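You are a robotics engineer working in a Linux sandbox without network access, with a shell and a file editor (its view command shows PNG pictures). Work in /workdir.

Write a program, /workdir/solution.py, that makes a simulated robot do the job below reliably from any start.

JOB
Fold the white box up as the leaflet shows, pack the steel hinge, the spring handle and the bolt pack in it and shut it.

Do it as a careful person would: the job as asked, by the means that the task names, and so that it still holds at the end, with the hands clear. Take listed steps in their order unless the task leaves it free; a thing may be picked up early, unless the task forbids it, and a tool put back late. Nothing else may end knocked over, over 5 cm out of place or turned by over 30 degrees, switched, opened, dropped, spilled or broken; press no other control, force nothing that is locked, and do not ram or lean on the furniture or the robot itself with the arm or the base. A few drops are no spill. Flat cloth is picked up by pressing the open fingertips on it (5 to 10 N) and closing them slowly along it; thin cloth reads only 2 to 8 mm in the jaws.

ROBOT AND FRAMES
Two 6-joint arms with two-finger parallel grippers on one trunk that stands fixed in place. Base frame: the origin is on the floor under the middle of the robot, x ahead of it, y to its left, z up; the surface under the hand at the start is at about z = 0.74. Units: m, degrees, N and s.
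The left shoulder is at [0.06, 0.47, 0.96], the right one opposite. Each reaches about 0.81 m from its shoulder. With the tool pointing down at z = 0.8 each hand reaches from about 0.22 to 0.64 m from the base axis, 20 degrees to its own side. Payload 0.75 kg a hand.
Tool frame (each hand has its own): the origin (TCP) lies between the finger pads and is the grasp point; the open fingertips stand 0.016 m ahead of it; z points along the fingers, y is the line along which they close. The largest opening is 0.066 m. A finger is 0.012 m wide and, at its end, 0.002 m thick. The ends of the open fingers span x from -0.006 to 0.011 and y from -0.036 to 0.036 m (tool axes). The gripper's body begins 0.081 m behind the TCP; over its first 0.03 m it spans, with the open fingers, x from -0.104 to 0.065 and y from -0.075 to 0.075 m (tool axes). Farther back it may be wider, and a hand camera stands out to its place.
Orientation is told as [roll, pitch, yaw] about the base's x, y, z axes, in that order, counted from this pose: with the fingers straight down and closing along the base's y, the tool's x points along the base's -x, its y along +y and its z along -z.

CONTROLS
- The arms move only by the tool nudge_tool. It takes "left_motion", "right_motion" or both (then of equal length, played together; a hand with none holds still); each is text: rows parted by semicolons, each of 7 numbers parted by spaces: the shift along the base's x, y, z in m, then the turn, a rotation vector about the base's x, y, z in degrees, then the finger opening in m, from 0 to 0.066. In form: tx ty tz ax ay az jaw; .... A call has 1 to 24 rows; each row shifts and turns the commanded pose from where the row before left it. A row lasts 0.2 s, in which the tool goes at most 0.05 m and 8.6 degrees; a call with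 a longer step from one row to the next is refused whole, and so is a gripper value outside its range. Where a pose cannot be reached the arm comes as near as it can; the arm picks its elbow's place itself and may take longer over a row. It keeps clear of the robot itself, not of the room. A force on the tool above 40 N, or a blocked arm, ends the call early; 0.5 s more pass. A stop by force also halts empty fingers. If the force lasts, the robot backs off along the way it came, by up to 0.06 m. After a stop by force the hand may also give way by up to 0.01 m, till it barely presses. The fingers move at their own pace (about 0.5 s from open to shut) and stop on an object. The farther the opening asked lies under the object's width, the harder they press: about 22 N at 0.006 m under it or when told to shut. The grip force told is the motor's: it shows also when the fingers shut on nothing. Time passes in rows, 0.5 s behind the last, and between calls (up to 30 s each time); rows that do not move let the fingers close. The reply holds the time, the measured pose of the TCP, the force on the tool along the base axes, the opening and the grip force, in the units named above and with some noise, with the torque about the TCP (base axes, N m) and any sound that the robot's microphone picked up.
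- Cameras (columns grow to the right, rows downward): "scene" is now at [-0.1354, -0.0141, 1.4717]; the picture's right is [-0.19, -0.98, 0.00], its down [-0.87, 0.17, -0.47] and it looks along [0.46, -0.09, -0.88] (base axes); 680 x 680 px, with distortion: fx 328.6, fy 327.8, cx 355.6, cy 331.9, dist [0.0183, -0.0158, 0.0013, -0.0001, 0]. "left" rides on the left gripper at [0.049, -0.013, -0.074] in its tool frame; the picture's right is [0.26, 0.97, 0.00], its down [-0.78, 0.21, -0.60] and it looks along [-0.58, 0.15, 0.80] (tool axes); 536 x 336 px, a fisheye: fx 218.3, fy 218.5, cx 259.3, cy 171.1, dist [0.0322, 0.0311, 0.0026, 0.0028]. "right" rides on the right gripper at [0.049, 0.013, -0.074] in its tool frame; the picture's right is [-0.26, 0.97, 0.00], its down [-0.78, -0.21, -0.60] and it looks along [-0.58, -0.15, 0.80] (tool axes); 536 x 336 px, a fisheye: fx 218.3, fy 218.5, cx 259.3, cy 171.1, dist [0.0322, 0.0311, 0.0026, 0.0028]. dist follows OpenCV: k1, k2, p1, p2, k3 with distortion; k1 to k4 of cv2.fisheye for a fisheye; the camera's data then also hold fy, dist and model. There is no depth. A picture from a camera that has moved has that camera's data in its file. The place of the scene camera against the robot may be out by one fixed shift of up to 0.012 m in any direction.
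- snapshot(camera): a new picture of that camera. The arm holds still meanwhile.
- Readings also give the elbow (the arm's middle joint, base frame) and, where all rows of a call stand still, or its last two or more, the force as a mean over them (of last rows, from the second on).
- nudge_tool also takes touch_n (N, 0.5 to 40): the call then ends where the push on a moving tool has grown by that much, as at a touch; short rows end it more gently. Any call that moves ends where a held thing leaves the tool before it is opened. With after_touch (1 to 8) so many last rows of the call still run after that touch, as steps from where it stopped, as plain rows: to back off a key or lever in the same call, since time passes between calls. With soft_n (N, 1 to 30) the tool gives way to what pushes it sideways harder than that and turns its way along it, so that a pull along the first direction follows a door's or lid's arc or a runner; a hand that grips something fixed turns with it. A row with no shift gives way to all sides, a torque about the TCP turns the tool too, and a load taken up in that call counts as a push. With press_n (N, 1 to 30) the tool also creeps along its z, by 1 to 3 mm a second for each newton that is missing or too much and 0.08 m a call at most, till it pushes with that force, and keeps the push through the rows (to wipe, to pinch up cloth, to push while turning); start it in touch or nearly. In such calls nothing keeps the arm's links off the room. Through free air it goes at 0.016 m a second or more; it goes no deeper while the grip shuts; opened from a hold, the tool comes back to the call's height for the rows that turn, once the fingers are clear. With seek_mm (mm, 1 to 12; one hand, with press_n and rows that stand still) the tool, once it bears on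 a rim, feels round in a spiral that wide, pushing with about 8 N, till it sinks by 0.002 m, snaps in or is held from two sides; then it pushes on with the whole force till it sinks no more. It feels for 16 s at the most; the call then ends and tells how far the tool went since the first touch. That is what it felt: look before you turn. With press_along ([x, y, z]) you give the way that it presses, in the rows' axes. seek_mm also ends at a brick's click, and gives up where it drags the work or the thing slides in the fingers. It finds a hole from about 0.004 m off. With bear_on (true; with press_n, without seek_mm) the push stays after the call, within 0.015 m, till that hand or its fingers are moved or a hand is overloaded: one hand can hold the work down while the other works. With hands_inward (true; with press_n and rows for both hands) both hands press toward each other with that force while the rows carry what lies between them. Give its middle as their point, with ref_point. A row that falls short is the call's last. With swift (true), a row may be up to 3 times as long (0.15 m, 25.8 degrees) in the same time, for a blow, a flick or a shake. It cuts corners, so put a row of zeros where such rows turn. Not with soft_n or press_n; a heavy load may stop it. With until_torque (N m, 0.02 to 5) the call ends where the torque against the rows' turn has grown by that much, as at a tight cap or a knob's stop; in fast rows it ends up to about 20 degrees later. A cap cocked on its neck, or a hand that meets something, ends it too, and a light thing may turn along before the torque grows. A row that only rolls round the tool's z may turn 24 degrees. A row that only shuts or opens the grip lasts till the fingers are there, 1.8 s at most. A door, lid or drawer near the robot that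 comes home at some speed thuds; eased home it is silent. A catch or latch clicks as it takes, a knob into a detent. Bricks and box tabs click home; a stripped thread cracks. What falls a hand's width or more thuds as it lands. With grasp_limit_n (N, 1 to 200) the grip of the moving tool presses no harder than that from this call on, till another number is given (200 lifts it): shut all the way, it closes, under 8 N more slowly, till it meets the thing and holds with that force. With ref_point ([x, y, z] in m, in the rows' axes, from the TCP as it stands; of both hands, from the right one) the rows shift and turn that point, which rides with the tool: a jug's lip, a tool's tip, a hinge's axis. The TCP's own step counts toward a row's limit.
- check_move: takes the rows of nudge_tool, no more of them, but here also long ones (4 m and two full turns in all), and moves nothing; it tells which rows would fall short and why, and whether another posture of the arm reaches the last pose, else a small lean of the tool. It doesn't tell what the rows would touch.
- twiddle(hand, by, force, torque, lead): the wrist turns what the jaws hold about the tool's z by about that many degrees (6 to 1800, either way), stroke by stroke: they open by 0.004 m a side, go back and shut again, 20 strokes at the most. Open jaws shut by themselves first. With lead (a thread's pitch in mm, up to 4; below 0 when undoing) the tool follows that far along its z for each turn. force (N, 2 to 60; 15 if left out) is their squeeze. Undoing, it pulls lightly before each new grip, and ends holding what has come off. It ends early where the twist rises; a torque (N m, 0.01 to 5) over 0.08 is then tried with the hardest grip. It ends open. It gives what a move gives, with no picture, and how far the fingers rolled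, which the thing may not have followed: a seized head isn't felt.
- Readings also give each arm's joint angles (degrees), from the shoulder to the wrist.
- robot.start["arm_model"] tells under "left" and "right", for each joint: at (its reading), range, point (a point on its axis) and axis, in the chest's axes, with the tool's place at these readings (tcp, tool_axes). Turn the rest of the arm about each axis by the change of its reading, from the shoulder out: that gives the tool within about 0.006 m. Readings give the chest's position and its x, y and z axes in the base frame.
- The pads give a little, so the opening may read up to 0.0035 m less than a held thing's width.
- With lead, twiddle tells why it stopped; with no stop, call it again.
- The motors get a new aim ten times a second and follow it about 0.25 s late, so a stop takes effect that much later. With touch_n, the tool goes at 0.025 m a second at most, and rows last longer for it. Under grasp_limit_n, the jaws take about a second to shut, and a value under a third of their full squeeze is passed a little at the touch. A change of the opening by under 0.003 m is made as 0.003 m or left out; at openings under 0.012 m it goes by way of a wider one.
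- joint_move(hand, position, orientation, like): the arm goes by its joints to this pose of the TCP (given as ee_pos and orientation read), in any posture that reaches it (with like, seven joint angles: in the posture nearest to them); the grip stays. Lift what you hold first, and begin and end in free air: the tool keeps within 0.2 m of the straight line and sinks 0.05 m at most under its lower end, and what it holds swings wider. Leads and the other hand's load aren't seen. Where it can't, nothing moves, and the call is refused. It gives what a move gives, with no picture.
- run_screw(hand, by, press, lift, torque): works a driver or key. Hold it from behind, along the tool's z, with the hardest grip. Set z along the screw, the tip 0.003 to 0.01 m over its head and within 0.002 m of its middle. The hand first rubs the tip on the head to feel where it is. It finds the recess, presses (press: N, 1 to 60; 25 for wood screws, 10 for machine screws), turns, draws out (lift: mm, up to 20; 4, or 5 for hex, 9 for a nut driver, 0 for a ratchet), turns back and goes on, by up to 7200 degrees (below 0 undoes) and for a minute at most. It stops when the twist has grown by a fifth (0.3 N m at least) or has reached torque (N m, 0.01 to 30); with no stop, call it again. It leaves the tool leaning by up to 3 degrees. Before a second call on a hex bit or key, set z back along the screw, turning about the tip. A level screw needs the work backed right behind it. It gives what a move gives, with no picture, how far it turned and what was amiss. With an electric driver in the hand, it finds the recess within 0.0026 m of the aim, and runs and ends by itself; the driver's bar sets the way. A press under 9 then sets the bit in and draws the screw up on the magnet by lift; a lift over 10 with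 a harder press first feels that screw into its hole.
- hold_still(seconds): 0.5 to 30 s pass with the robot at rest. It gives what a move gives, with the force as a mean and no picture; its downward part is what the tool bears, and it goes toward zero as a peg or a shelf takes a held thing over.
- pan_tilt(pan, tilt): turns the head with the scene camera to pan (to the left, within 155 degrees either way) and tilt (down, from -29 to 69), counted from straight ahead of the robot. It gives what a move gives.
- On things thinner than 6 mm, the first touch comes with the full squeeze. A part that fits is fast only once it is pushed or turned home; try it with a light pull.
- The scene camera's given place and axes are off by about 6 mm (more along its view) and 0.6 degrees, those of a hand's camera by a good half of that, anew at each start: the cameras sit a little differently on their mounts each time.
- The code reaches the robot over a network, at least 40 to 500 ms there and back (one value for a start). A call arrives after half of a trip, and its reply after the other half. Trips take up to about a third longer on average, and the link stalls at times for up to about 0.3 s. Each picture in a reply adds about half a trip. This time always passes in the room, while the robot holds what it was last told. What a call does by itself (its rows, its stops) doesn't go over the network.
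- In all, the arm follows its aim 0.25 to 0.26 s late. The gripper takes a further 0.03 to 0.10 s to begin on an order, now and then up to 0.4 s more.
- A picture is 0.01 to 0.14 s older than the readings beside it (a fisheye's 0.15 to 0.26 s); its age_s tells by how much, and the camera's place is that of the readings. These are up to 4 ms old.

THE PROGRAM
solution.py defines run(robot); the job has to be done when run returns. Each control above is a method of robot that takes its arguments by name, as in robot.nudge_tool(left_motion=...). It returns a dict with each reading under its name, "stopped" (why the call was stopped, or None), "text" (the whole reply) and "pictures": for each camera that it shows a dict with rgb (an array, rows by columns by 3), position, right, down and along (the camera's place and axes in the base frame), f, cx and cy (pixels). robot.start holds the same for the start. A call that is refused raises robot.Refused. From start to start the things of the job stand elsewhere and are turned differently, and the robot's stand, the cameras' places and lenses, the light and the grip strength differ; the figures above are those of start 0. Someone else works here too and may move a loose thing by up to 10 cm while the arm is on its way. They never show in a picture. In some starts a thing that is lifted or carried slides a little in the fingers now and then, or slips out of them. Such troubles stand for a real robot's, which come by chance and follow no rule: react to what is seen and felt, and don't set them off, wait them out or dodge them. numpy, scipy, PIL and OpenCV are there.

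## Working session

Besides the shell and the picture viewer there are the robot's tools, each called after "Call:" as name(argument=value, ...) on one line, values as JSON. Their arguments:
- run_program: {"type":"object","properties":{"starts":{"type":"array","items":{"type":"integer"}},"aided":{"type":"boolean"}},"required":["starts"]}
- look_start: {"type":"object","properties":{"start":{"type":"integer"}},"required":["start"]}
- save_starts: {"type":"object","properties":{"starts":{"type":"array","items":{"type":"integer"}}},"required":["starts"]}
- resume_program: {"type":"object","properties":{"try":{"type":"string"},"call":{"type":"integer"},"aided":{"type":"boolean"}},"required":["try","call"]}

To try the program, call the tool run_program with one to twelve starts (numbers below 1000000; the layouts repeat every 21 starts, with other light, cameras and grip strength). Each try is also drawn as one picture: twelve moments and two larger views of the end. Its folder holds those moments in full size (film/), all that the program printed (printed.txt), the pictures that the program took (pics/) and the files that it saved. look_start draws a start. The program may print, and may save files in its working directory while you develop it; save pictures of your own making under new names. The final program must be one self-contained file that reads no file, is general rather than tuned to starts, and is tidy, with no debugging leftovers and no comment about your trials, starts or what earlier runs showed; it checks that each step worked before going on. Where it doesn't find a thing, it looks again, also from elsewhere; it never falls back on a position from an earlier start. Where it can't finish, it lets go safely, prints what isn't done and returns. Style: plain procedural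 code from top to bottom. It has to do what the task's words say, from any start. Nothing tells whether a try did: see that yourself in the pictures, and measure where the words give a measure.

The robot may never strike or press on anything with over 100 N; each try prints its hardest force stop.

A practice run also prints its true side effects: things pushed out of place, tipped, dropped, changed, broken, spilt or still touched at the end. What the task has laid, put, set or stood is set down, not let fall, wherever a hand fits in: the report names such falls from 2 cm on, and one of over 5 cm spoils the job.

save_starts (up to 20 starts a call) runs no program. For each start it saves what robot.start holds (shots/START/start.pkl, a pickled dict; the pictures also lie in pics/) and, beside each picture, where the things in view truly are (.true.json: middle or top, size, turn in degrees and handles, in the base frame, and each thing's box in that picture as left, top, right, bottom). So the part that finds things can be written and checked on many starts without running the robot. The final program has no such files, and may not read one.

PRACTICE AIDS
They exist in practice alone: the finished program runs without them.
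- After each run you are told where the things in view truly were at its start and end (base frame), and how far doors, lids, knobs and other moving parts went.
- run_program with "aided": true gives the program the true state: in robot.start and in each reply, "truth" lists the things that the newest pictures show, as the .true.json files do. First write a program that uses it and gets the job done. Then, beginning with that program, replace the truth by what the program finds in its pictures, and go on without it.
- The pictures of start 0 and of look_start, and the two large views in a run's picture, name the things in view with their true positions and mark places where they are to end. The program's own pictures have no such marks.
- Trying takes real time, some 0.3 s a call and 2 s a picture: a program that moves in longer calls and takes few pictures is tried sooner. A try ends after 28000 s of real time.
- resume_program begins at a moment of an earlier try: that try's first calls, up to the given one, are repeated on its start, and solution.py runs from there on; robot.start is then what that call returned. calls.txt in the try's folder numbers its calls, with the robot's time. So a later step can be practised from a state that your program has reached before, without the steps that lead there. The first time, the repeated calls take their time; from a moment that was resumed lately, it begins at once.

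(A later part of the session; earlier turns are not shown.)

```bash
cd /workdir/dev; wc -l *.py; cat a_kin.py
```

```text
   359 a_kin.py
    17 an1.py
    21 an2.py
    32 an3.py
    30 an4.py
    18 an5.py
    10 an6.py
    18 an7.py
    14 an8.py
   472 b_see.py
   293 c_job.py
    24 cam.py
   227 core.py
   536 d_fold.py
    54 dbg.py
    86 dbg2.py
    47 dry.py
    33 e1.py
    32 e2.py
    34 e3.py
    74 e4.py
    97 e5.py
   213 e6.py
   213 e6_full.py
    40 fit0.py
    17 g1.py
    23 g2.py
     4 g3.py
    10 g4.py
     9 g5.py
     4 g6.py
    29 geo.py
    18 kin.py
    13 lay.py
    11 lg.py
    13 lib0.py
    11 mk.py
    19 mk2.py
    18 mont.py
    31 opt.py
    14 t1.py
    13 t10.py
    16 t11.py
    16 t11b.py
    20 t12.py
    19 t13.py
    11 t14.py
     8 t15.py
     8 t16.py
     5 t17.py
     7 t18.py
    12 t19.py
    10 t2.py
    12 t20.py
    40 t3.py
    10 t4.py
    12 t5.py
    17 t6.py
     9 t7.py
    20 t8.py
    20 t9.py
    23 tb.py
    14 v1.py
    10 v2.py
    10 x1.py
     8 x_views.py
    51 z_run.py
  3639 total
"""Fold a flat roll-front mailer box with two arms, pack three parts in it and shut it.

Places on the box are in mm, in its own axes: x toward the front wall, y toward the near side, z up.
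Places on the table are in m, as (along, across): along its near edge and away from that edge.
A pose is (TCP, tool axes, finger opening).
"""
import re
from itertools import chain, product

import cv2
import numpy as np
from scipy.ndimage import map_coordinates
from scipy.optimize import least_squares
from scipy.spatial import cKDTree
from scipy.spatial.distance import cdist
from scipy.spatial.transform import Rotation

HANDS = ('left', 'right')
SHOULDER = {'left': np.array([0.06, 0.47, 0.96]), 'right': np.array([0.06, -0.47, 0.96])}
UPPER_ARM, FOREARM, WRIST, TIP = 0.306, 0.300, 0.200, 0.016
ELBOW_CRANK, SHOULDER_END = 11.31, 69.7
OPEN = 66
TABLE = 0.74
DECK_FRONT, DECK_TOP = 0.18, 0.833
FINGERS_DOWN = np.diag([-1.0, 1.0, -1.0])
DOWN = [0, 0, -1]
UP = np.array([0, 0, 1.0])

# Degrees by which the soft joints trail their command and rest beyond it.
FRICTION = np.array([0.07, 0.80, 0.45, 0.25, 0.30, 0.15])
SAG = {'left': np.array([0, 1.15, 0.8, 0, 0.05, 0]), 'right': np.array([0, 0.85, 0.25, 0, 0.1, 0])}

# The robot, its latest reply, and all that has been measured so far.
S = {}


# ---------------------------------------------------------------- geometry and kinematics

def cos(deg):
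    return np.cos(np.radians(deg))


def sin(deg):
    return np.sin(np.radians(deg))


def heading_of(v):
    return np.degrees(np.arctan2(v[1], v[0]))


def wrap(deg, period=360):
    return (deg + period / 2) % period - period / 2


def unit(v):
    return v / np.linalg.norm(v, axis=-1, keepdims=True)


def rot(axis, deg):
    x, y, z = axis
    cross = np.array([[0, -z, y], [z, 0, -x], [-y, x, 0]])
    return np.eye(3) + sin(deg) * cross + (1 - cos(deg)) * cross @ cross


def rx(deg):
    c, s = cos(deg), sin(deg)
    return np.array([[1, 0, 0], [0, c, -s], [0, s, c]])


def ry(deg):
    c, s = cos(deg), sin(deg)
    return np.array([[c, 0, s], [0, 1, 0], [-s, 0, c]])


def rz(deg):
    c, s = cos(deg), sin(deg)
    return np.array([[c, -s, 0], [s, c, 0], [0, 0, 1]])


def on_table(along, across, height=0.0):
    """Base coordinates of places on the table, which stands at 45 degrees to the robot."""
    return np.stack(np.broadcast_arrays((along + across) * cos(45), (along - across) * cos(45), TABLE + height), -1)


def table_place(point):
    return (point[..., 0] + point[..., 1]) * cos(45), (point[..., 0] - point[..., 1]) * cos(45)


def links(hand, q):
    """Elbow, wrist, tool axes, and the axes of the four joints that gravity loads."""
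    side = 1 if hand == 'right' else -1
    waist = rz(side * q[0])
    elbow = SHOULDER[hand] + UPPER_ARM * waist @ ry(q[1] + ELBOW_CRANK)[:, 2]
    forearm = waist @ ry(q[1] + q[2] - 90) @ rx(side * q[3])
    flange = forearm @ ry(q[4]) @ rx(side * q[5])
    axes = np.array([waist[:, 1], waist[:, 1], side * forearm[:, 0], forearm[:, 1]])
    return elbow, elbow + FOREARM * forearm[:, 0], flange[:, ::-1] * [-1, 1, 1], axes


def forward(hand, q):
    _, wrist, axes, _ = links(hand, q)
    return wrist + WRIST * axes[:, 2], axes


def inverse(hand, tcp, axes):
    side = 1 if hand == 'right' else -1
    wrist = tcp - WRIST * axes[:, 2] - SHOULDER[hand]
    far = min(np.linalg.norm(wrist), UPPER_ARM + FOREARM - 1e-4)
    at_shoulder = np.degrees(np.arccos((UPPER_ARM ** 2 + far ** 2 - FOREARM ** 2) / (2 * UPPER_ARM * far)))
    at_elbow = np.degrees(np.arccos((UPPER_ARM ** 2 + FOREARM ** 2 - far ** 2) / (2 * UPPER_ARM * FOREARM)))
    upper = heading_of((wrist[2], np.hypot(*wrist[:2]))) - at_shoulder
    m = (rz(heading_of(wrist)) @ ry(upper + 90 - at_elbow)).T @ (axes[:, ::-1] * [1, 1, -1])
    return np.array([side * heading_of(wrist), upper - ELBOW_CRANK, 180 + ELBOW_CRANK - at_elbow,
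                     side * heading_of((-m[2, 0], m[1, 0])), np.degrees(np.arccos(np.clip(m[0, 0], -1, 1))),
                     side * heading_of((m[0, 2], m[0, 1]))])


def gravity(hand, q):
    """The torque (N m) of the arm's own weight on its second to fifth joints."""
    elbow, wrist, axes, joint_axes = links(hand, q)
    shoulder = SHOULDER[hand]
    grip = 8.8 * 0.08 * axes[:, 2]
    fore = grip + (8.8 + 7.8 / 2) * (wrist - elbow)
    upper = fore + (8.8 + 7.8 + 7.8 / 2) * (elbow - shoulder)
    levers = np.array([upper, fore, grip, grip])
    return levers[:, 0] * joint_axes[:, 1] - levers[:, 1] * joint_axes[:, 0]


def joint_error(errors, load):
    """True less read joint angles, from an arm's offsets and its give under that load."""
    return errors[:6] + np.r_[0, errors[6:10] * load, 0]


def reading(hand):
    axes = Rotation.from_euler('xyz', S['reply'][hand + '_orientation'], degrees=True).as_matrix() @ FINGERS_DOWN
    return np.array(S['reply'][hand + '_ee_pos'], float), axes


def opening(hand):
    return 1000 * S['reply'][hand + '_opening']


def true_joints(hand):
    q = inverse(hand, *reading(hand))
    return q + joint_error(S['errors'][hand], gravity(hand, q))


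def actual(hand):
    return forward(hand, true_joints(hand))


def ease(hand, pose):
    """How far (in mm, or their like in degrees) a pose lies inside what the arm does well."""
    q = inverse(hand, *pose[:2])
    far = np.linalg.norm(pose[0] - WRIST * pose[1][:, 2] - SHOULDER[hand])
    return min(1000 * (UPPER_ARM + FOREARM - far), 2 * (SHOULDER_END - 0.7 - q[1]), 120 - abs(q[3]), 2 * (q[4] - 12), 2 * (118 - q[4]),
               168 - abs(q[5]))


def balls(hand, q, jaw):
    """Middles and radii of balls that cover the gripper and the forearm."""
    elbow, wrist, axes, _ = links(hand, q)
    finger = ((1, 12, 4), (5, -5, 8), (9, -25, 12), (14, -45, 16), (18, -65, 20))
    parts = [(0, side * (jaw / 2 + out), z, radius) for side in (-1, 1) for out, z, radius in finger]
    parts += [(0, y, -97, 22) for y in (-55, -28, 0, 28, 55)]
    parts += [(52, 13 if hand == 'right' else -13, -81, 23), (30, 0, -90, 12), (-80, 0, -110, 30),
              (-50, 0, -130, 20), (0, 0, -130, 30), (0, 0, -165, 30), (0, 0, -200, 35)]
    parts = np.array(parts) / 1000
    middles = wrist + (parts[:, :3] + WRIST * UP) @ axes.T
    return np.r_[middles, np.linspace(wrist, elbow, 11)[1:]], np.r_[parts[:, 3], [0.035] * 10]


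# ---------------------------------------------------------------- poses

def tool_axes(toward, lean, closing):
    """Fingers that lean with their tips toward a heading and, before leaning, close along another."""
    return rot((sin(toward), -cos(toward), 0), lean) @ rz(closing - 90) @ FINGERS_DOWN


def tips_at(point, axes, jaw):
    return point - TIP * axes[:, 2], axes, jaw


def box_point(point):
    middle, heading = S['box']
    return middle + np.asarray(point, float) @ rz(heading).T / 1000


def in_box_axes(point):
    middle, heading = S['box']
    return (point - middle) @ rz(heading) * 1000


def at(x, y, z, lean, closing, jaw=0, finger=0):
    """The fingertips' middle, or the tip on one side of the tool's y, at a place on the box."""
    heading = S['box'][1]
    axes = tool_axes(heading + heading_of(lean), np.hypot(*lean), heading + closing)
    return tips_at(box_point((x, y, z)) - finger * jaw / 2000 * axes[:, 1], axes, jaw)


def pointing(point, along, closing, jaw=0):
    """The fingertips at a place on the box, pointing and closing along two directions in its axes."""
    return tips_at(box_point(point), rz(S['box'][1]) @ np.c_[np.cross(closing, along), closing, along], jaw)


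def shifted(pose, by):
    return (pose[0] + rz(S['box'][1]) @ by / 1000,) + pose[1:]


def swung(pose, point, axis, deg):
    """The pose swung about a line of the box."""
    pivot, turn = box_point(point), rot(rz(S['box'][1]) @ axis, deg)
    return pivot + turn @ (pose[0] - pivot), turn @ pose[1], pose[2]


def between(a, b, part):
    turn = Rotation.from_matrix(b[1] @ a[1].T).as_rotvec()
    return a[0] + (b[0] - a[0]) * part, Rotation.from_rotvec(turn * part).as_matrix() @ a[1], b[2]


def steps_between(a, b, step, turn):
    angle = np.degrees(Rotation.from_matrix(b[1] @ a[1].T).magnitude())
    return max(1, int(np.ceil(max(1000 * np.linalg.norm(b[0] - a[0]) / step, angle / turn) - 1e-6)))


# ---------------------------------------------------------------- motion

def command(hand, pose):
    """What to tell the arm so that it truly comes to the pose."""
    q = inverse(hand, *pose[:2])
    q = q - joint_error(S['errors'][hand], gravity(hand, q)) - SAG[hand] + FRICTION * S['way'][hand]
    q[1] = min(q[1], SHOULDER_END)
    return forward(hand, q) + (pose[2],)


def take_stock(hand):
    """Go on from where the arm is, as it does itself after a stop."""
    S['told'][hand] = reading(hand) + (S['aim'][hand][2],)
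    S['aim'][hand] = actual(hand) + (S['aim'][hand][2],)


def settle(hand):
    """In free air, command a pose outright, so that the rows again count from a known one."""
    tcp, axes = actual(hand)
    S['way'][hand] = np.zeros(6)
    S['aim'][hand] = tcp + 0.003 * UP, axes, S['aim'][hand][2]
    told = S['told'][hand] = command(hand, S['aim'][hand])
    angles = Rotation.from_matrix(told[1] @ FINGERS_DOWN).as_euler('xyz', degrees=True)
    S['reply'] = S['robot'].joint_move(hand=hand, position=told[0].tolist(), orientation=angles.tolist(),
                                       like=list(S['reply'][hand + '_joint angles']))


def plan_rows(paths, step, turn):
    """The commands, row by row, that lead the hands along their paths, each with its waypoint's number."""
    rows, before = [], {hand: S['told'][hand] for hand in paths}
    for k in range(max(map(len, paths.values()))):
        legs = {hand: (S['aim'][hand], path[min(k, len(path) - 1)]) for hand, path in paths.items()}
        count = max(steps_between(a, b, step, turn) for a, b in legs.values())
        for i in range(1, count + 1):
            after = {}
            for hand, (a, b) in legs.items():
                pose = between(a, b, i / count)
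                travel = inverse(hand, *pose[:2]) - inverse(hand, *S['aim'][hand][:2])
                S['way'][hand] = np.clip(S['way'][hand] + travel / 0.15, -1, 1)
                S['aim'][hand] = pose
                after[hand] = command(hand, pose)
            parts = max(steps_between(before[hand], after[hand], 49, 8.5) for hand in paths)
            rows += [(k, {hand: between(before[hand], after[hand], j / parts) for hand in paths})
                     for j in range(1, parts + 1)]
            before = after
    return rows


def row_text(hand, pose):
    tcp, axes, _ = S['told'][hand]
    S['told'][hand] = pose
    turn = Rotation.from_matrix(pose[1] @ axes.T).as_rotvec(degrees=True)
    return ' '.join('%.6f' % v for v in (*(pose[0] - tcp), *turn, pose[2] / 1000))


def move(left=None, right=None, step=30, turn=7, rest=0, **options):
    """Lead one hand or both to a pose, or through a list of poses, by step mm and turn degrees a row."""
    paths = {hand: path if isinstance(path, list) else [path] for hand, path in zip(HANDS, (left, right)) if path}
    rows = plan_rows(paths, step, turn)
    rows += rows[-1:] * rest
    for first in range(0, len(rows), 24):
        batch = rows[first:first + 24]
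        motions = {hand + '_motion': '; '.join(row_text(hand, row[hand]) for _, row in batch) for hand in paths}
        reply = S['reply'] = S['robot'].nudge_tool(**motions, **options)
        S['heard'] += re.findall(r'heard: (.*)', reply['text'])
        if not reply['stopped'] and 'out of reach' not in reply['text']:
            continue
        for hand in paths:
            take_stock(hand)
        slip = re.search(r'stopped in row (\d+)[^\n]*left the tool', reply['text'])
        if not slip:
            raise RuntimeError(reply['stopped'] or 'a pose was out of reach')
        done = batch[min(int(slip.group(1)), len(batch)) - 1][0]
        remaining = {hand: path[min(done, len(path) - 1):] for hand, path in paths.items()}
        return move(**remaining, step=step, turn=turn, rest=rest, **options)


def go(**goals):
    """Travel evenly in the joints, and no lower than the line between both ends."""
    paths = {}
    for hand, goal in goals.items():
        start = S['aim'][hand]
        q0, q1 = inverse(hand, *start[:2]), inverse(hand, *goal[:2])
        paths[hand] = []
        for part in np.linspace(0, 1, int(np.abs(q1 - q0).max() / 15) + 2)[1:-1]:
            tcp, axes = forward(hand, q0 + (q1 - q0) * part)
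            tcp[2] = max(tcp[2], start[0][2] + (goal[0][2] - start[0][2]) * part)
            paths[hand].append((tcp, axes, goal[2]))
        paths[hand].append(goal)
    move(**paths, step=40, turn=8)


def move_hand(hand, path, **options):
    move(**{hand: path}, **options)


def set_jaw(hand, jaw):
    move_hand(hand, S['aim'][hand][:2] + (jaw,), rest=3 if jaw == 0 else 2)


def servo(hand, path):
    """Follow a path against a light load, making up for the arm's give."""
    extra, most = np.zeros(3), np.array([0.012, 0.012, 0.005])
    for pose in path:
        move_hand(hand, (pose[0] + extra,) + pose[1:], step=6)
        lag = pose[0] - actual(hand)[0]
        if np.linalg.norm(lag) > 0.024:
            raise RuntimeError('the hand is held up')
        extra = np.clip(extra + 0.7 * lag, -most, most)


def wait(seconds):
    S['reply'] = S['robot'].hold_still(seconds=seconds)


def feel_down(hand, path, force=2, **options):
    """Follow a path to just above a surface, then sink till the hand bears on it. Gives how far it crept sideways."""
    move_hand(hand, path, step=12)
    before = actual(hand)[0]
    move_hand(hand, path[-1], rest=3, press_n=force, press_along=DOWN, **options)
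    return (actual(hand)[0] - before) * (1, 1, 0)


def hold_down(hand, pose, force):
    """From above, press the fingertips on the card at the pose and keep up the push; the card creeps along with them."""
    creep = feel_down(hand, [shifted(pose, 20 * UP), pose], force, bear_on=True)
    S['box'] = S['box'][0] + 0.8 * creep, S['box'][1]


def lift_off(hand, by):
    move_hand(hand, shifted(S['aim'][hand], by), step=15)
    settle(hand)
```

```bash
cd /workdir/dev; cat c_job.py
```

```text
# ---------------------------------------------------------------- looking

STANDBY = {'left': tips_at(np.array([0.30, 0.31, 0.96]), tool_axes(-33, 10, 57), OPEN),
           'right': tips_at(np.array([0.30, -0.39, 0.98]), tool_axes(18, 15, 108), OPEN)}

# Survey views: the place on the blank to look at, then which way, how far and how rolled the hand leans.
FIRST_SURVEY = {'left': [((110, 0), 0, 30, 0), ((110, 0), -25, 35, -35), ((110, 0), 20, 35, 40), ((130, 30), -10, 20, 10)],
                'right': [((60, 0), 0, 30, 0), ((60, 0), -20, 20, -50), ((60, 0), 0, 5, -90), ((80, 0), 30, 20, 50)]}
SECOND_SURVEY = {'left': [((60, 0), 20, 30, -20), ((60, 20), 0, 0, -45), ((60, 20), 0, 12, 45), ((100, 0), -50, 45, 45),
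                          ((40, -30), -35, 30, 105), ((40, 0), 0, 0, 125)],
                 'right': [((0, -60), 50, 42, 10), ((20, -60), -45, 38, 0), ((20, -30), 0, 28, -90), ((-60, -40), 0, 0, -125),
                           ((-60, -20), 0, 5, 20), ((-60, -30), 0, 0, 130)]}


def room(hand, pose, points=()):
    """How far (mm) the hand stays from the robot's deck, from the leaflet behind the table and from given points."""
    middles, radii = balls(hand, inverse(hand, *pose[:2]), pose[2])
    along, across = table_place(middles)
    gaps = [np.hypot(np.maximum(middles[:, 0] - DECK_FRONT, 0), np.maximum(middles[:, 2] - DECK_TOP, 0)),
            np.where(along < 0.42, 0.9 * (0.63 + 0.45 * (middles[:, 2] - TABLE) - across), 1),
            np.where(radii > 0.0165, middles[:, 2] - TABLE, 1)]
    if len(points):
        gaps.append(cdist(middles, points).min(1))
    return 1000 * (np.min(gaps, 0) - radii).min()


def viewpoint(hand, target, side, lean, roll, height=0.12):
    """A pose from which the hand's camera sees the target, drawn back as far as the arm's reach needs."""
    toward = heading_of(target - SHOULDER[hand])
    axes = tool_axes(toward + side, lean, toward + 90 + roll)
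    tcp, _, _ = tips_at(target - axes[:, 2] * height / cos(lean), axes, OPEN)
    wrist = tcp - WRIST * axes[:, 2] - SHOULDER[hand]
    return tcp - unit(wrist * (1, 1, 0)) * max(np.linalg.norm(wrist) - 0.57, 0) * 1.1, axes, OPEN


def view_from(hand, pose):
    go(**{hand: pose})
    wait(0.5)
    return take(hand)


def stand_by(*hands):
    go(**{hand: STANDBY[hand] for hand in hands})


def let_go():
    """Open both hands, draw them back along their fingers, raise them and put them out of the way."""
    S['anchored'] = False
    for hand in HANDS:
        take_stock(hand)
        tcp, axes, jaw = S['aim'][hand]
        if np.linalg.norm(tcp - STANDBY[hand][0]) > 0.05:
            jaw = min(OPEN, max(jaw, opening(hand) + 15))
            back = tcp - 0.06 * axes[:, 2]
            high = back + UP * np.clip(TABLE + 0.12 - back[2], 0, 0.12)
            for pose in ((tcp, axes, jaw), (back, axes, jaw), (high, axes, jaw)):
                try:
                    move_hand(hand, pose, step=12, rest=1)
                except RuntimeError as trouble:
                    print('While drawing back:', trouble)
        settle(hand)
        stand_by(hand)


def views_of(target):
    """Views of a place: from the head, again with the arms out of the way, then from each hand in turn."""
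    yield take('scene')
    let_go()
    yield take('scene')
    for hand in HANDS:
        view = view_from(hand, viewpoint(hand, target, 0, 25, 0, 0.26))
        stand_by(hand)
        yield view


def look(*scans, turn=30):
    """Find the box anew. Each scan gives ranges for some folds; their angles are measured together."""
    unsure = hanging_on(name for scan in scans for name in scan)
    sure = [number for number in NUMBER.values() if number not in unsure]
    for view in views_of(S['box'][0]):
        fits = [fit_box(view, guess, sure) for guess in (S['box'], seek_box(view, S['box'], 150, turn))]
        box, _, _, share = max(fits, key=lambda fit: fit[3])
        if share > 0.45:
            S['box'] = box
            for scan in scans:
                S['folds'].update(scan_folds(view, scan))
            return view
    raise RuntimeError('the box was not found')


def approach(**poses):
    """Bring the hands near their work, and make sure that the box still lies where it did."""
    go(**poses)
    view = take('scene')
    frames = panel_frames(level_frame(S['box']), S['folds'])
    (panels, *_), sought = match_outline(view, frames, ALL_PANELS, 3)
    if sought > 30 and len(panels) < 0.4 * sought:
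        raise RuntimeError('the box has been moved')


def offset_from(box):
    """How far the box lies from that place: in mm along and across the table, and in degrees."""
    return np.r_[1000 * np.array(table_place(S['box'][0] - box[0])), wrap(S['box'][1] - box[1])]


def survey(aims):
    """Picture the flat blank from several postures of each arm, and calibrate if it lay still meanwhile."""
    view = look()
    before, seen = S['box'], [(view, match_blank(view))]
    for hand in HANDS:
        for (x, y), side, lean, roll in aims[hand]:
            pose = viewpoint(hand, box_point((x, y, 0)), side, lean, roll)
            if ease(hand, pose) > 0 and room(hand, pose) > 10:
                view = view_from(hand, pose)
                seen.append((view, match_blank(view)))
        stand_by(hand)
    look()
    seen = [(view, matches) for view, matches in seen if matches]
    cameras = [view['camera'] for view, _ in seen]
    if np.abs(offset_from(before)).max() > 2.5 or 'scene' not in cameras or min(map(cameras.count, HANDS)) < 2:
        return False
    S['surveys'].append((before, seen))
    calibrate()
    for hand in HANDS:
        settle(hand)
    return True


def first_survey():
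    stand_by(*HANDS)
    look(turn=90)
    return survey(FIRST_SURVEY)


def second_survey():
    return survey(SECOND_SURVEY)


# ---------------------------------------------------------------- carrying the parts

# How far off a part's axis (degrees) the fingers may close, and so turn the part into line.
MOST_ASKEW = {'steel hinge': 30, 'spring handle': 40, 'bolt pack': 20}
LEANS, MOST_TILT = range(0, 53, 4), 28


def find_part(name, *views):
    """Where a part lies, on the table or on the card, in these views or else in new ones."""
    for view in chain(views, views_of(S['parts'].get(name, (on_table(0.38, 0.4),))[0])):
        place = seek_part(view, name, on_table(0.3, 0.42), 300)
        if place:
            S['parts'][name] = place
            return place
    raise RuntimeError(f'the {name} was not found')


def grip(name, middle, heading, lean, jaw, height=0, back=0):
    """The hand round a part that lies along a heading, leaning that way; so many mm higher and farther back."""
    axes = rz(heading) @ ry(-lean) @ FINGERS_DOWN
    tcp = middle - axes @ (0.004, 0, 0.006)
    lowest = min((axes @ (x, 0, TIP))[2] for x in (-0.001, 0.009))
    tcp[2] = TABLE - lowest + (height + (3 if name == 'steel hinge' else 1)) / 1000
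    return tcp - back / 1000 * axes[:, 2], axes, jaw


def box_edges(box):
    return placed(panel_frames(level_frame(box), S['folds']), EDGE_PANEL, EDGE_POINT)


def plan_carry(name, goals):
    """The best hand, turn against the part, leans at both ends and goal for carrying it, and the least room (mm) left."""
    def margin(hand, place, lean, jaw):
        low, middle, high = (grip(name, *place, lean, jaw, height) for height in (0, 20, 80))
        least = min(ease(hand, low), ease(hand, high), 15)
        return least if least < -20 else min(least, room(hand, low, points) + 4, room(hand, middle, points) + 4)

    (middle, heading), width = S['parts'][name], PARTS[name][3]
    others = [part_corners(other, place) for other, place in S['parts'].items() if other != name]
    points = np.concatenate([box_edges(S['box'])] + others)
    points = points[points[:, 2] > TABLE + 0.02]
    turns = [flip + skew for flip in (0, 180) for skew in range(-40, 41, 10) if abs(skew) <= MOST_ASKEW[name]]
    plans = []
    for hand in HANDS:
        ends = [(margin(hand, goal, lean, width + 6), rank, lean, goal) for rank, goal in enumerate(goals[hand]) for lean in LEANS]
        for turn, lean in product(turns, LEANS):
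            first = margin(hand, (middle, heading + turn), lean, width + 24)
            for last, rank, end_lean, goal in ends if first > -30 else ():
                if 0 <= lean - end_lean <= MOST_TILT:
                    cost = 0.1 * lean + 0.25 * (lean - end_lean) + 0.3 * abs(wrap(turn, 180)) + 0.5 * rank
                    plans.append((min(first, last) + (first + last) / 2 - cost, hand, turn, (lean, end_lean), goal, min(first, last)))
    return max(plans, key=lambda plan: plan[0], default=(0, None, 0, None, None, -np.inf))[1:]


def carry_part(name, hand, turn, leans, goal, floor, over):
    """Pick a part up, carry it so many mm over the table and set it down on a floor of that height.

    Where the hand leans less at the goal, the part's far end comes down first, and the part swivels between the pads.
    """
    def holding():
        return width - 8 < opening(hand) < width + 22

    (length, _, _, width), (middle, heading), (lean, end_lean) = PARTS[name], S['parts'][name], leans
    above = grip(name, middle, heading + turn, lean, OPEN, 25, 95)
    seen = seek_part(view_from(hand, above), name, middle, 20)
    if seen and np.linalg.norm(seen[0] - middle) < 0.02 and abs(wrap(seen[1] - heading, 180)) < 15:
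        middle, heading = seen[0], heading + wrap(seen[1] - heading, 180)
    else:
        stand_by(hand)
        if np.linalg.norm(find_part(name)[0] - middle) > 0.005:
            return
        go(**{hand: above})
    source, dip = (middle, heading + turn), length / 2 * sin(lean - end_lean)
    jaw = min(OPEN, width + 26 + abs(wrap(turn, 180)) / 2)
    feel_down(hand, [grip(name, *source, lean, jaw, 10, back) for back in (50, 0)])
    set_jaw(hand, 0)
    if holding():
        lift_off(hand, 20 * UP)
        move_hand(hand, grip(name, *source, lean, 0, over + dip), step=15)
        go(**{hand: grip(name, *goal, end_lean, 0, over + dip)})
        if holding():
            feel_down(hand, [grip(name, *goal, end_lean, 0, floor + 10)], 2 + dip / 6)
    set_jaw(hand, min(OPEN, max(width, opening(hand)) + 10))
    tcp, axes, jaw = S['aim'][hand]
    back = 0.04 * axes[:, 2]
    move_hand(hand, [(tcp + 0.03 * UP - back / 4, axes, jaw), (tcp + 0.08 * UP - back, axes, jaw)], step=15)
    settle(hand)
    stand_by(hand)


def work_places():
    """Where the box is to lie: for its first side, for its second, and for all the rest."""
    return [(on_table(along, S['edge'] + across), heading)
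            for along, across, heading in ((0.26, 0.058, 51), (0.31, 0.072, 48), (0.275, 0.068, 78))]


def blend(a, b, part):
    return a[0] + (b[0] - a[0]) * part, a[1] + (b[1] - a[1]) * part


def swept_by_work():
    """Points of the table that the blank will pass over, or the hand that lifts its far side."""
    stops = [S['box']] + work_places()
    points = [box_edges(blend(a, b, part))[::2] for a, b in zip(stops, stops[1:]) for part in np.linspace(0, 1, 7)]
    reach = np.stack(np.broadcast_arrays(*np.mgrid[-110:30:15, -235:-140:15], 0), -1).reshape(-1, 3)
    return np.concatenate(points + [stops[1][0] + reach @ rz(stops[1][1]).T / 1000])


def clearance(name, middles, headings, tree):
    """How far (mm) a part at each of these places would lie from the nearest of the points."""
    length, width = PARTS[name][:2]
    axis = np.stack([cos(headings), sin(headings)], -1) * (length - 0.6 * width) / 2000
    return 1000 * np.min([tree.query(middles[..., :2] + k * axis)[0] for k in (-1, -0.5, 0, 0.5, 1)], 0) - width / 2


def free_places(name, view, swept, enough):
    """For each hand, the free places on the table where it best reaches the part again; enough mm of room will do."""
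    table = on_table(*np.mgrid[0.05:0.8:0.005, 0.15:0.7:0.005])
    taken = sample(~(view['wood'] & view['clear']), project(view, table)) > 0.7
    taken &= np.linalg.norm(table - S['parts'][name][0], axis=-1) > 0.065
    along, across = table_place(table)
    taken |= (along < 0.13) | (along > S['end']) | (across < S['edge']) | (across > 0.64)
    tree = cKDTree(np.r_[table[taken], swept][:, :2])
    spots, places = table[::2, ::2][~taken[::2, ::2]], {hand: [] for hand in HANDS}
    for hand in HANDS:
        away = (spots - SHOULDER[hand])[:, :2]
        headings = heading_of(away.T)
        free = clearance(name, spots, headings, tree)
        worth = np.minimum(free, enough) - 150 * np.maximum(np.linalg.norm(away, axis=1) - 0.58, 0)
        worth[free < 14] = -np.inf
        while worth.max() > -np.inf and len(places[hand]) < 6:
            best = worth.argmax()
            places[hand] += [(spots[best], headings[best] + turn) for turn in (0, 180)]
            worth[np.linalg.norm(spots - spots[best], axis=1) < 0.045] = -np.inf
    return places


def clear_the_way():
    """Set aside those parts that lie where the box is to be folded."""
    for _ in range(10):
        view = look()
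        measure_table(view)
        swept = swept_by_work()
        tree = cKDTree(swept[:, :2])
        in_way = [name for name in PARTS if clearance(name, *find_part(name, view), tree) < 12]
        if not in_way:
            return True
        plans = [(name, *plan_carry(name, free_places(name, view, swept, 32))) for name in in_way]
        *plan, least = max(plans, key=lambda plan: min(plan[-1], 5))
        if least < -5:
            raise RuntimeError(f'the {plan[0]} is out of reach')
        carry_part(*plan, 0, 35)
    return False
```

```bash
cd /workdir/dev; sed -n 1,330p d_fold.py
```

```text
# ---------------------------------------------------------------- bringing the blank to the table's edge

# Degrees by which the fingertip turns in a slot before it takes the blank along.
TWIST_PLAY = 14


def tow_once(goal):
    """Put a fingertip in the far slot and draw the blank toward the goal."""
    def finger(x, y, z, twist=0):
        lean = np.clip(200 * (np.linalg.norm((S['box'][0] - SHOULDER['right'])[:2]) - 0.43), 12, 30)
        return at(x, y, z, (lean, 0), twist, 30, -1)

    start, path, press = S['box'], [], dict(press_n=3, press_along=DOWN)
    play = np.clip(in_box_axes(goal[0] + rz(goal[1]) @ (0.075, -0.05, 0))[1] + 50, -11, 11)
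    twist = -TWIST_PLAY if np.linalg.norm(goal[0] - start[0]) > 0.06 else np.clip(2 * (goal[1] - start[1]), -TWIST_PLAY, TWIST_PLAY)
    approach(right=finger(62, -50, 40))
    move(right=finger(62, -50, 5), step=10)
    move(right=finger(62, -50, 5), rest=3, **press)
    move(right=finger(86, -50, 5), step=4, **press)
    for part in np.linspace(0, 1, 9)[1:]:
        S['box'] = blend(start, goal, part)
        path.append(finger(86 - 8 * part, -50 + play * min(1, 3 * part), 5, twist * min(1, 2 * part)))
    move(right=path, step=7, turn=3, **press)
    lag = (path[-1][0] - actual('right')[0]) * (1, 1, 0)
    move(right=(path[-1][0] + lag,) + path[-1][1:], step=4, **press)
    move(right=path[-1], step=4, **press)
    lift_off('right', (-10, 0, 45))
    stand_by('right')


def overhang():
    """How far (mm) the spot where the near side is pressed down lies beyond the table's edge."""
    return 1000 * (S['edge'] - table_place(box_point((65, 118, 0)))[1])


def tow():
    """Bring the flat blank to the table's edge, so that its near side overhangs."""
    goal = work_places()[0]
    for _ in range(5):
        look()
        along, _, turn = offset_from(goal)
        if abs(along) < 24 and abs(turn) < 10 and 52 < overhang() < 88:
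            return True
        tow_once(goal)
    return False


# ---------------------------------------------------------------- sides and ears

# Card springs back to about two thirds of its deepest bend, if that is kept up for so many seconds.
CREASE_TIME = 8
ANY_FOLD = np.arange(0, 121, 4)


def bend_of(name):
    """A panel's measured fold; a slight one can't be told from none."""
    return S['folds'][name] * (S['folds'][name] > 25)


def standing(*names):
    """Look whether these panels stand up."""
    look(*({name: ANY_FOLD} for name in names))
    return all(S['folds'][name] > 55 for name in names)


def on_far_side(angle, jaw=0, out=19, rise=0):
    """The hand round the far side when that stands at an angle, so many mm from its crease."""
    upright = at(-35, -86.5, 1.5 + out, (20, 0), 90, jaw)
    return shifted(swung(upright, (0, -86.5, 1.5), (-1, 0, 0), angle - 90), rise * UP)


def pinch_far_side(angle):
    approach(right=on_far_side(angle, 50, 90))
    move(right=on_far_side(angle, 50), step=15)
    set_jaw('right', 0)


def slide_by_far_side(goal):
    start, path = S['box'], []
    for part in np.linspace(0, 1, 6):
        S['box'] = blend(start, goal, part)
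        path.append(on_far_side(85, rise=1))
    move(right=path, step=10, turn=4)
    set_jaw('right', 30)
    move(right=on_far_side(85, 30, 90), step=20)
    stand_by('right')


def bring_to(goal):
    """Slide the box to a place by its standing far side."""
    for _ in range(4):
        if (np.abs(offset_from(goal)) < (15, 9, 6)).all():
            return
        pinch_far_side(85)
        slide_by_far_side(goal)
        look({'far side': ANY_FOLD})
    raise RuntimeError('the box does not come to its place')


def raise_far_side():
    """Tip the blank over the table's edge, so that a finger gets under the far side, and fold that up."""
    def thumb(z):
        return at(65, 118, z, (-15, -10), 90)

    if standing('far side'):
        return True
    if S['folds']['far side'] > 25:
        pinch_far_side(45)
    elif tow():
        under = on_far_side(42, OPEN, 16, 19)
        approach(left=thumb(60), right=shifted(under, (0, -45, 50)))
        move(left=thumb(12), right=shifted(under, (0, -45, 0)), step=15)
        move(left=thumb(3 - 0.105 * overhang()), step=5)
        move(right=under, step=10)
        set_jaw('right', 0)
        move(left=thumb(90), right=on_far_side(45), step=10)
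    else:
        return False
    move(right=[on_far_side(angle) for angle in (*range(55, 136, 10), *range(125, 84, -10))], step=10, turn=6)
    slide_by_far_side(work_places()[1])
    stand_by('left')
    return standing('far side')


def crease_side(finger, first):
    """Push a side over with a fingertip, from a first angle to well past upright, and let it come back."""
    move(left=[finger(angle) for angle in (*range(first, 141, 10), 148)], step=10)
    wait(CREASE_TIME)
    move(left=[finger(angle) for angle in range(140, 69, -10)] + [shifted(finger(70), 45 * UP)], step=12)


def raise_near_side():
    """Hook the near side up where it overhangs, then crease the far one as deeply."""
    def near(angle):
        return at(42, 86.5 + 42 * cos(angle), 1.5 + 42 * sin(angle), (-28, -25 + max(angle, 0) / 10), 90, 40, 1)

    def far(angle):
        return at(42, -86.5 - 44 * cos(angle), 1.5 + 44 * sin(angle), (-26, -40 + angle / 6), 95)

    if standing('near side', 'far side'):
        return True
    bring_to(work_places()[1])
    holding, outside = at(-25, -3, 6, (24, 5), 10), shifted(near(-20), (0, 34, 0))
    approach(left=shifted(outside, 95 * UP), right=shifted(holding, 85 * UP))
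    move(left=outside, step=20)
    hold_down('right', holding, 10)
    crease_side(near, -20)
    go(left=shifted(far(60), (0, -22, 50)))
    move(left=shifted(far(60), (0, -22, 5)), step=15)
    crease_side(far, 60)
    lift_off('right', 80 * UP)
    stand_by(*HANDS)
    return standing('near side', 'far side')


def fold_ear(hand, side, end):
    """Pinch an ear from above and swing it in, well past its place."""
    sx, sy = ENDS[end], SIDES[side]

    def pinch(angle, jaw=0, z=30):
        flat = at(sx * 105.3, sy * 86.5, z, (0, 0), 270 if (side, end) == ('far', 'front') else 90, jaw)
        return swung(swung(flat, (sx * 78.3, sy * 86.5, 0), (0, 0, -sx * sy), angle), (0, sy * 86.5, 1.5), (sy, 0, 0), -3)

    first = bend_of(f'{side} {end} ear')
    go(**{hand: pinch(first, 50, 85)})
    move_hand(hand, pinch(first, 50), step=15)
    set_jaw(hand, 0)
    move_hand(hand, [pinch(angle) for angle in np.linspace(first, 149, 12)], step=10)
    wait(CREASE_TIME)
    move_hand(hand, [pinch(angle) for angle in np.linspace(149, 85, 5)], step=10)
    set_jaw(hand, 25)
    move_hand(hand, pinch(85, 25, 90), step=20)


def fold_ears(end, hand, helper, holding):
    ears = {side: f'{side} {end} ear' for side in SIDES}
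    if standing(*ears.values()):
        return True
    bring_to(work_places()[2])
    approach(**{helper: shifted(holding(), 85 * UP)})
    hold_down(helper, holding(), 6)
    for side, ear in ears.items():
        if S['folds'][ear] <= 55:
            fold_ear(hand, side, end)
    lift_off(helper, 90 * UP)
    stand_by(*HANDS)
    return standing(*ears.values())


def fold_front_ears():
    return fold_ears('front', 'left', 'right', lambda: at(-150, -10, 6, (10, 0), 90))


def fold_back_ears():
    return fold_ears('back', 'right', 'left', lambda: at(115, -40, 6, (-20, 0), 0))


# ---------------------------------------------------------------- the front wall

def on_floor():
    return at(-50, -4, 6, (28, 8), -10)


def astride_front(z, lean, jaw):
    return at(78, 8, z, (lean, -5), 0, jaw)


def inner_finger(x, z, jaw, lean):
    return at(x, 12, z, (lean, -8), 0, jaw, -1)


def measure_front():
    """Find which shape the front has: flat, creased, half raised, or rolled up."""
    view = look({'front wall': (0,)})
    shapes = [(0, 0, 0), (0, 22, 3), (0, 42, 5), (0, 55, 8), (90, 80, 100)]
    shapes += [(wall, *rest) for wall in (34, 42, 50) for rest in ((0, 0), (30, 5), (55, 8), (52, 54))]
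    shapes = [dict(zip(('front wall', 'wall top', 'inner wall'), shape)) for shape in shapes]
    S['folds'].update(max(shapes, key=lambda shape: edge_evidence(view, {**S['folds'], **shape})))
    return S['folds']['front wall'], S['folds']['wall top']


def hook_up(holding, crease, radius, last):
    """Hook a panel up where it overhangs and crease it, while the other hand holds the card down behind it."""
    def hook(angle, out=0):
        lean = -50 + 0.1 * max(angle, 0), 5 - 0.17 * angle
        return at(crease + radius * cos(angle) + out, 40 - 0.2 * angle, 3 + radius * sin(angle), lean, 0)

    bring_to(work_places()[2])
    outside = at(228, 45, -28, (-50, 8), 0)
    approach(left=shifted(outside, 120 * UP), right=shifted(holding(), 85 * UP))
    hold_down('right', holding(), 12)
    move(left=outside, step=20)
    move(left=[hook(angle) for angle in (-40, -20, 0, 10)], step=8)
    move(left=[hook(angle) for angle in np.linspace(20, last, 9)], step=8)
    wait(CREASE_TIME)
    move(left=[hook(0.8 * last), hook(0.6 * last, 5), hook(0.5 * last, 50), shifted(hook(last, 100), 70 * UP)], step=12)
    lift_off('right', 80 * UP)
    stand_by(*HANDS)


def crease_inner_wall():
    """Crease the inner wall beforehand, so that rolling it doesn't drive the front wall in between the sides."""
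    if measure_front() == (0, 0) or S['folds']['wall top'] < 40:
        hook_up(lambda: at(105, -2, 6, (38, 0), 0), 134, 45, 108)
    return measure_front()[1] >= 40


def raise_front_wall():
    if S['folds']['front wall'] == 0:
        hook_up(lambda: at(15, -4, 6, (30, 8), -10), 83, 44, 88)
    return measure_front()[0] > 0


def tabs_clicked():
    return ' '.join(S['heard']).count('click') >= 2


def squeeze_front():
    """Squeeze both front walls together, and roll the hand so that it draws the inner one down till its tabs click."""
    for lean in (10, 2, 10, -2, 2):
        move(left=[astride_front(18, lean, 28), astride_front(18, lean, 0)], step=5, turn=4, rest=6)
        if opening('left') < 6:
            break
        for more in (8, 16):
            if not tabs_clicked():
                move(left=astride_front(17, lean + more, 0), turn=4, rest=2)
        if tabs_clicked():
            break
    set_jaw('left', 34)
    move(left=[astride_front(25, 0, 34), astride_front(110, -10, 50)], step=15)


def roll_front():
    """Stand the front wall up with the outer finger, while the inner one takes the inner wall over the ears and down."""
    rolled = measure_front()[0] > 80
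    if not rolled:
        bring_to(work_places()[2])
    approach(left=astride_front(90, -10, 40) if rolled else inner_finger(175, 135, 60, -47), right=shifted(on_floor(), 85 * UP))
    hold_down('right', on_floor(), 10)
    if not rolled:
        move(left=[inner_finger(x, 88, 60, -47) for x in (170, 110)], step=20)
        servo('left', [inner_finger(*place) for place in (
            (80, 88, 60, -47), (58, 88, 60, -47), (47, 87, 60, -47), (46, 84, 58, -45), (46, 75, 55, -38), (43, 64, 54, -28),
            (42, 54, 53, -20), (44, 44, 50, -13), (49, 34, 44, -6), (55, 26, 37, 0), (60, 21, 31, 4))])
    squeeze_front()
    lift_off('right', 80 * UP)
    stand_by(*HANDS)
    if measure_front()[0] < 80 or not tabs_clicked():
        return False
    S['folds'].update({'near side': 89, 'far side': 89, 'near front ear': 90, 'far front ear': 90})
    return True


# ---------------------------------------------------------------- lid, wings and flap

LID_SCAN = {'back wall': np.arange(0, 97, 4), 'lid': np.arange(0, 33, 4)}


def on_front_wall(jaw=0, z=12):
    return at(78, -10, z, (0, -12), 0, jaw)


def anchor():
    """Hold the tray by its front wall with the left hand."""
    if not S['anchored']:
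        approach(left=on_front_wall(40, 80))
        move(left=on_front_wall(40), step=15)
        set_jaw('left', 0)
        S['anchored'] = True


def lid_axes(wall, lid):
    """The lid's crease, the way along the lid and its inward normal, with the back wall and the lid at these angles."""
    crease = np.array([-81.5 - 53 * cos(wall), 0, 1.5 + 53 * sin(wall)])
    return crease, np.array([-cos(wall + lid), 0, sin(wall + lid)]), np.array([sin(wall + lid), 0, cos(wall + lid)])


def raise_back_wall():
    """Tip the tray so that a finger gets under the flap, and fold the back wall and the lid up with it."""
    def finger(x, z, lean=45):
        return at(x, -40, z, (lean, 12), 90)

    def arc(angle, radius):
        return finger(-81.5 - radius * cos(angle), radius * sin(angle))

    def tipped(angle):
        return swung(on_front_wall(), (81.5, 0, 0), (0, 1, 0), angle)

    look(LID_SCAN)
    anchor()
```

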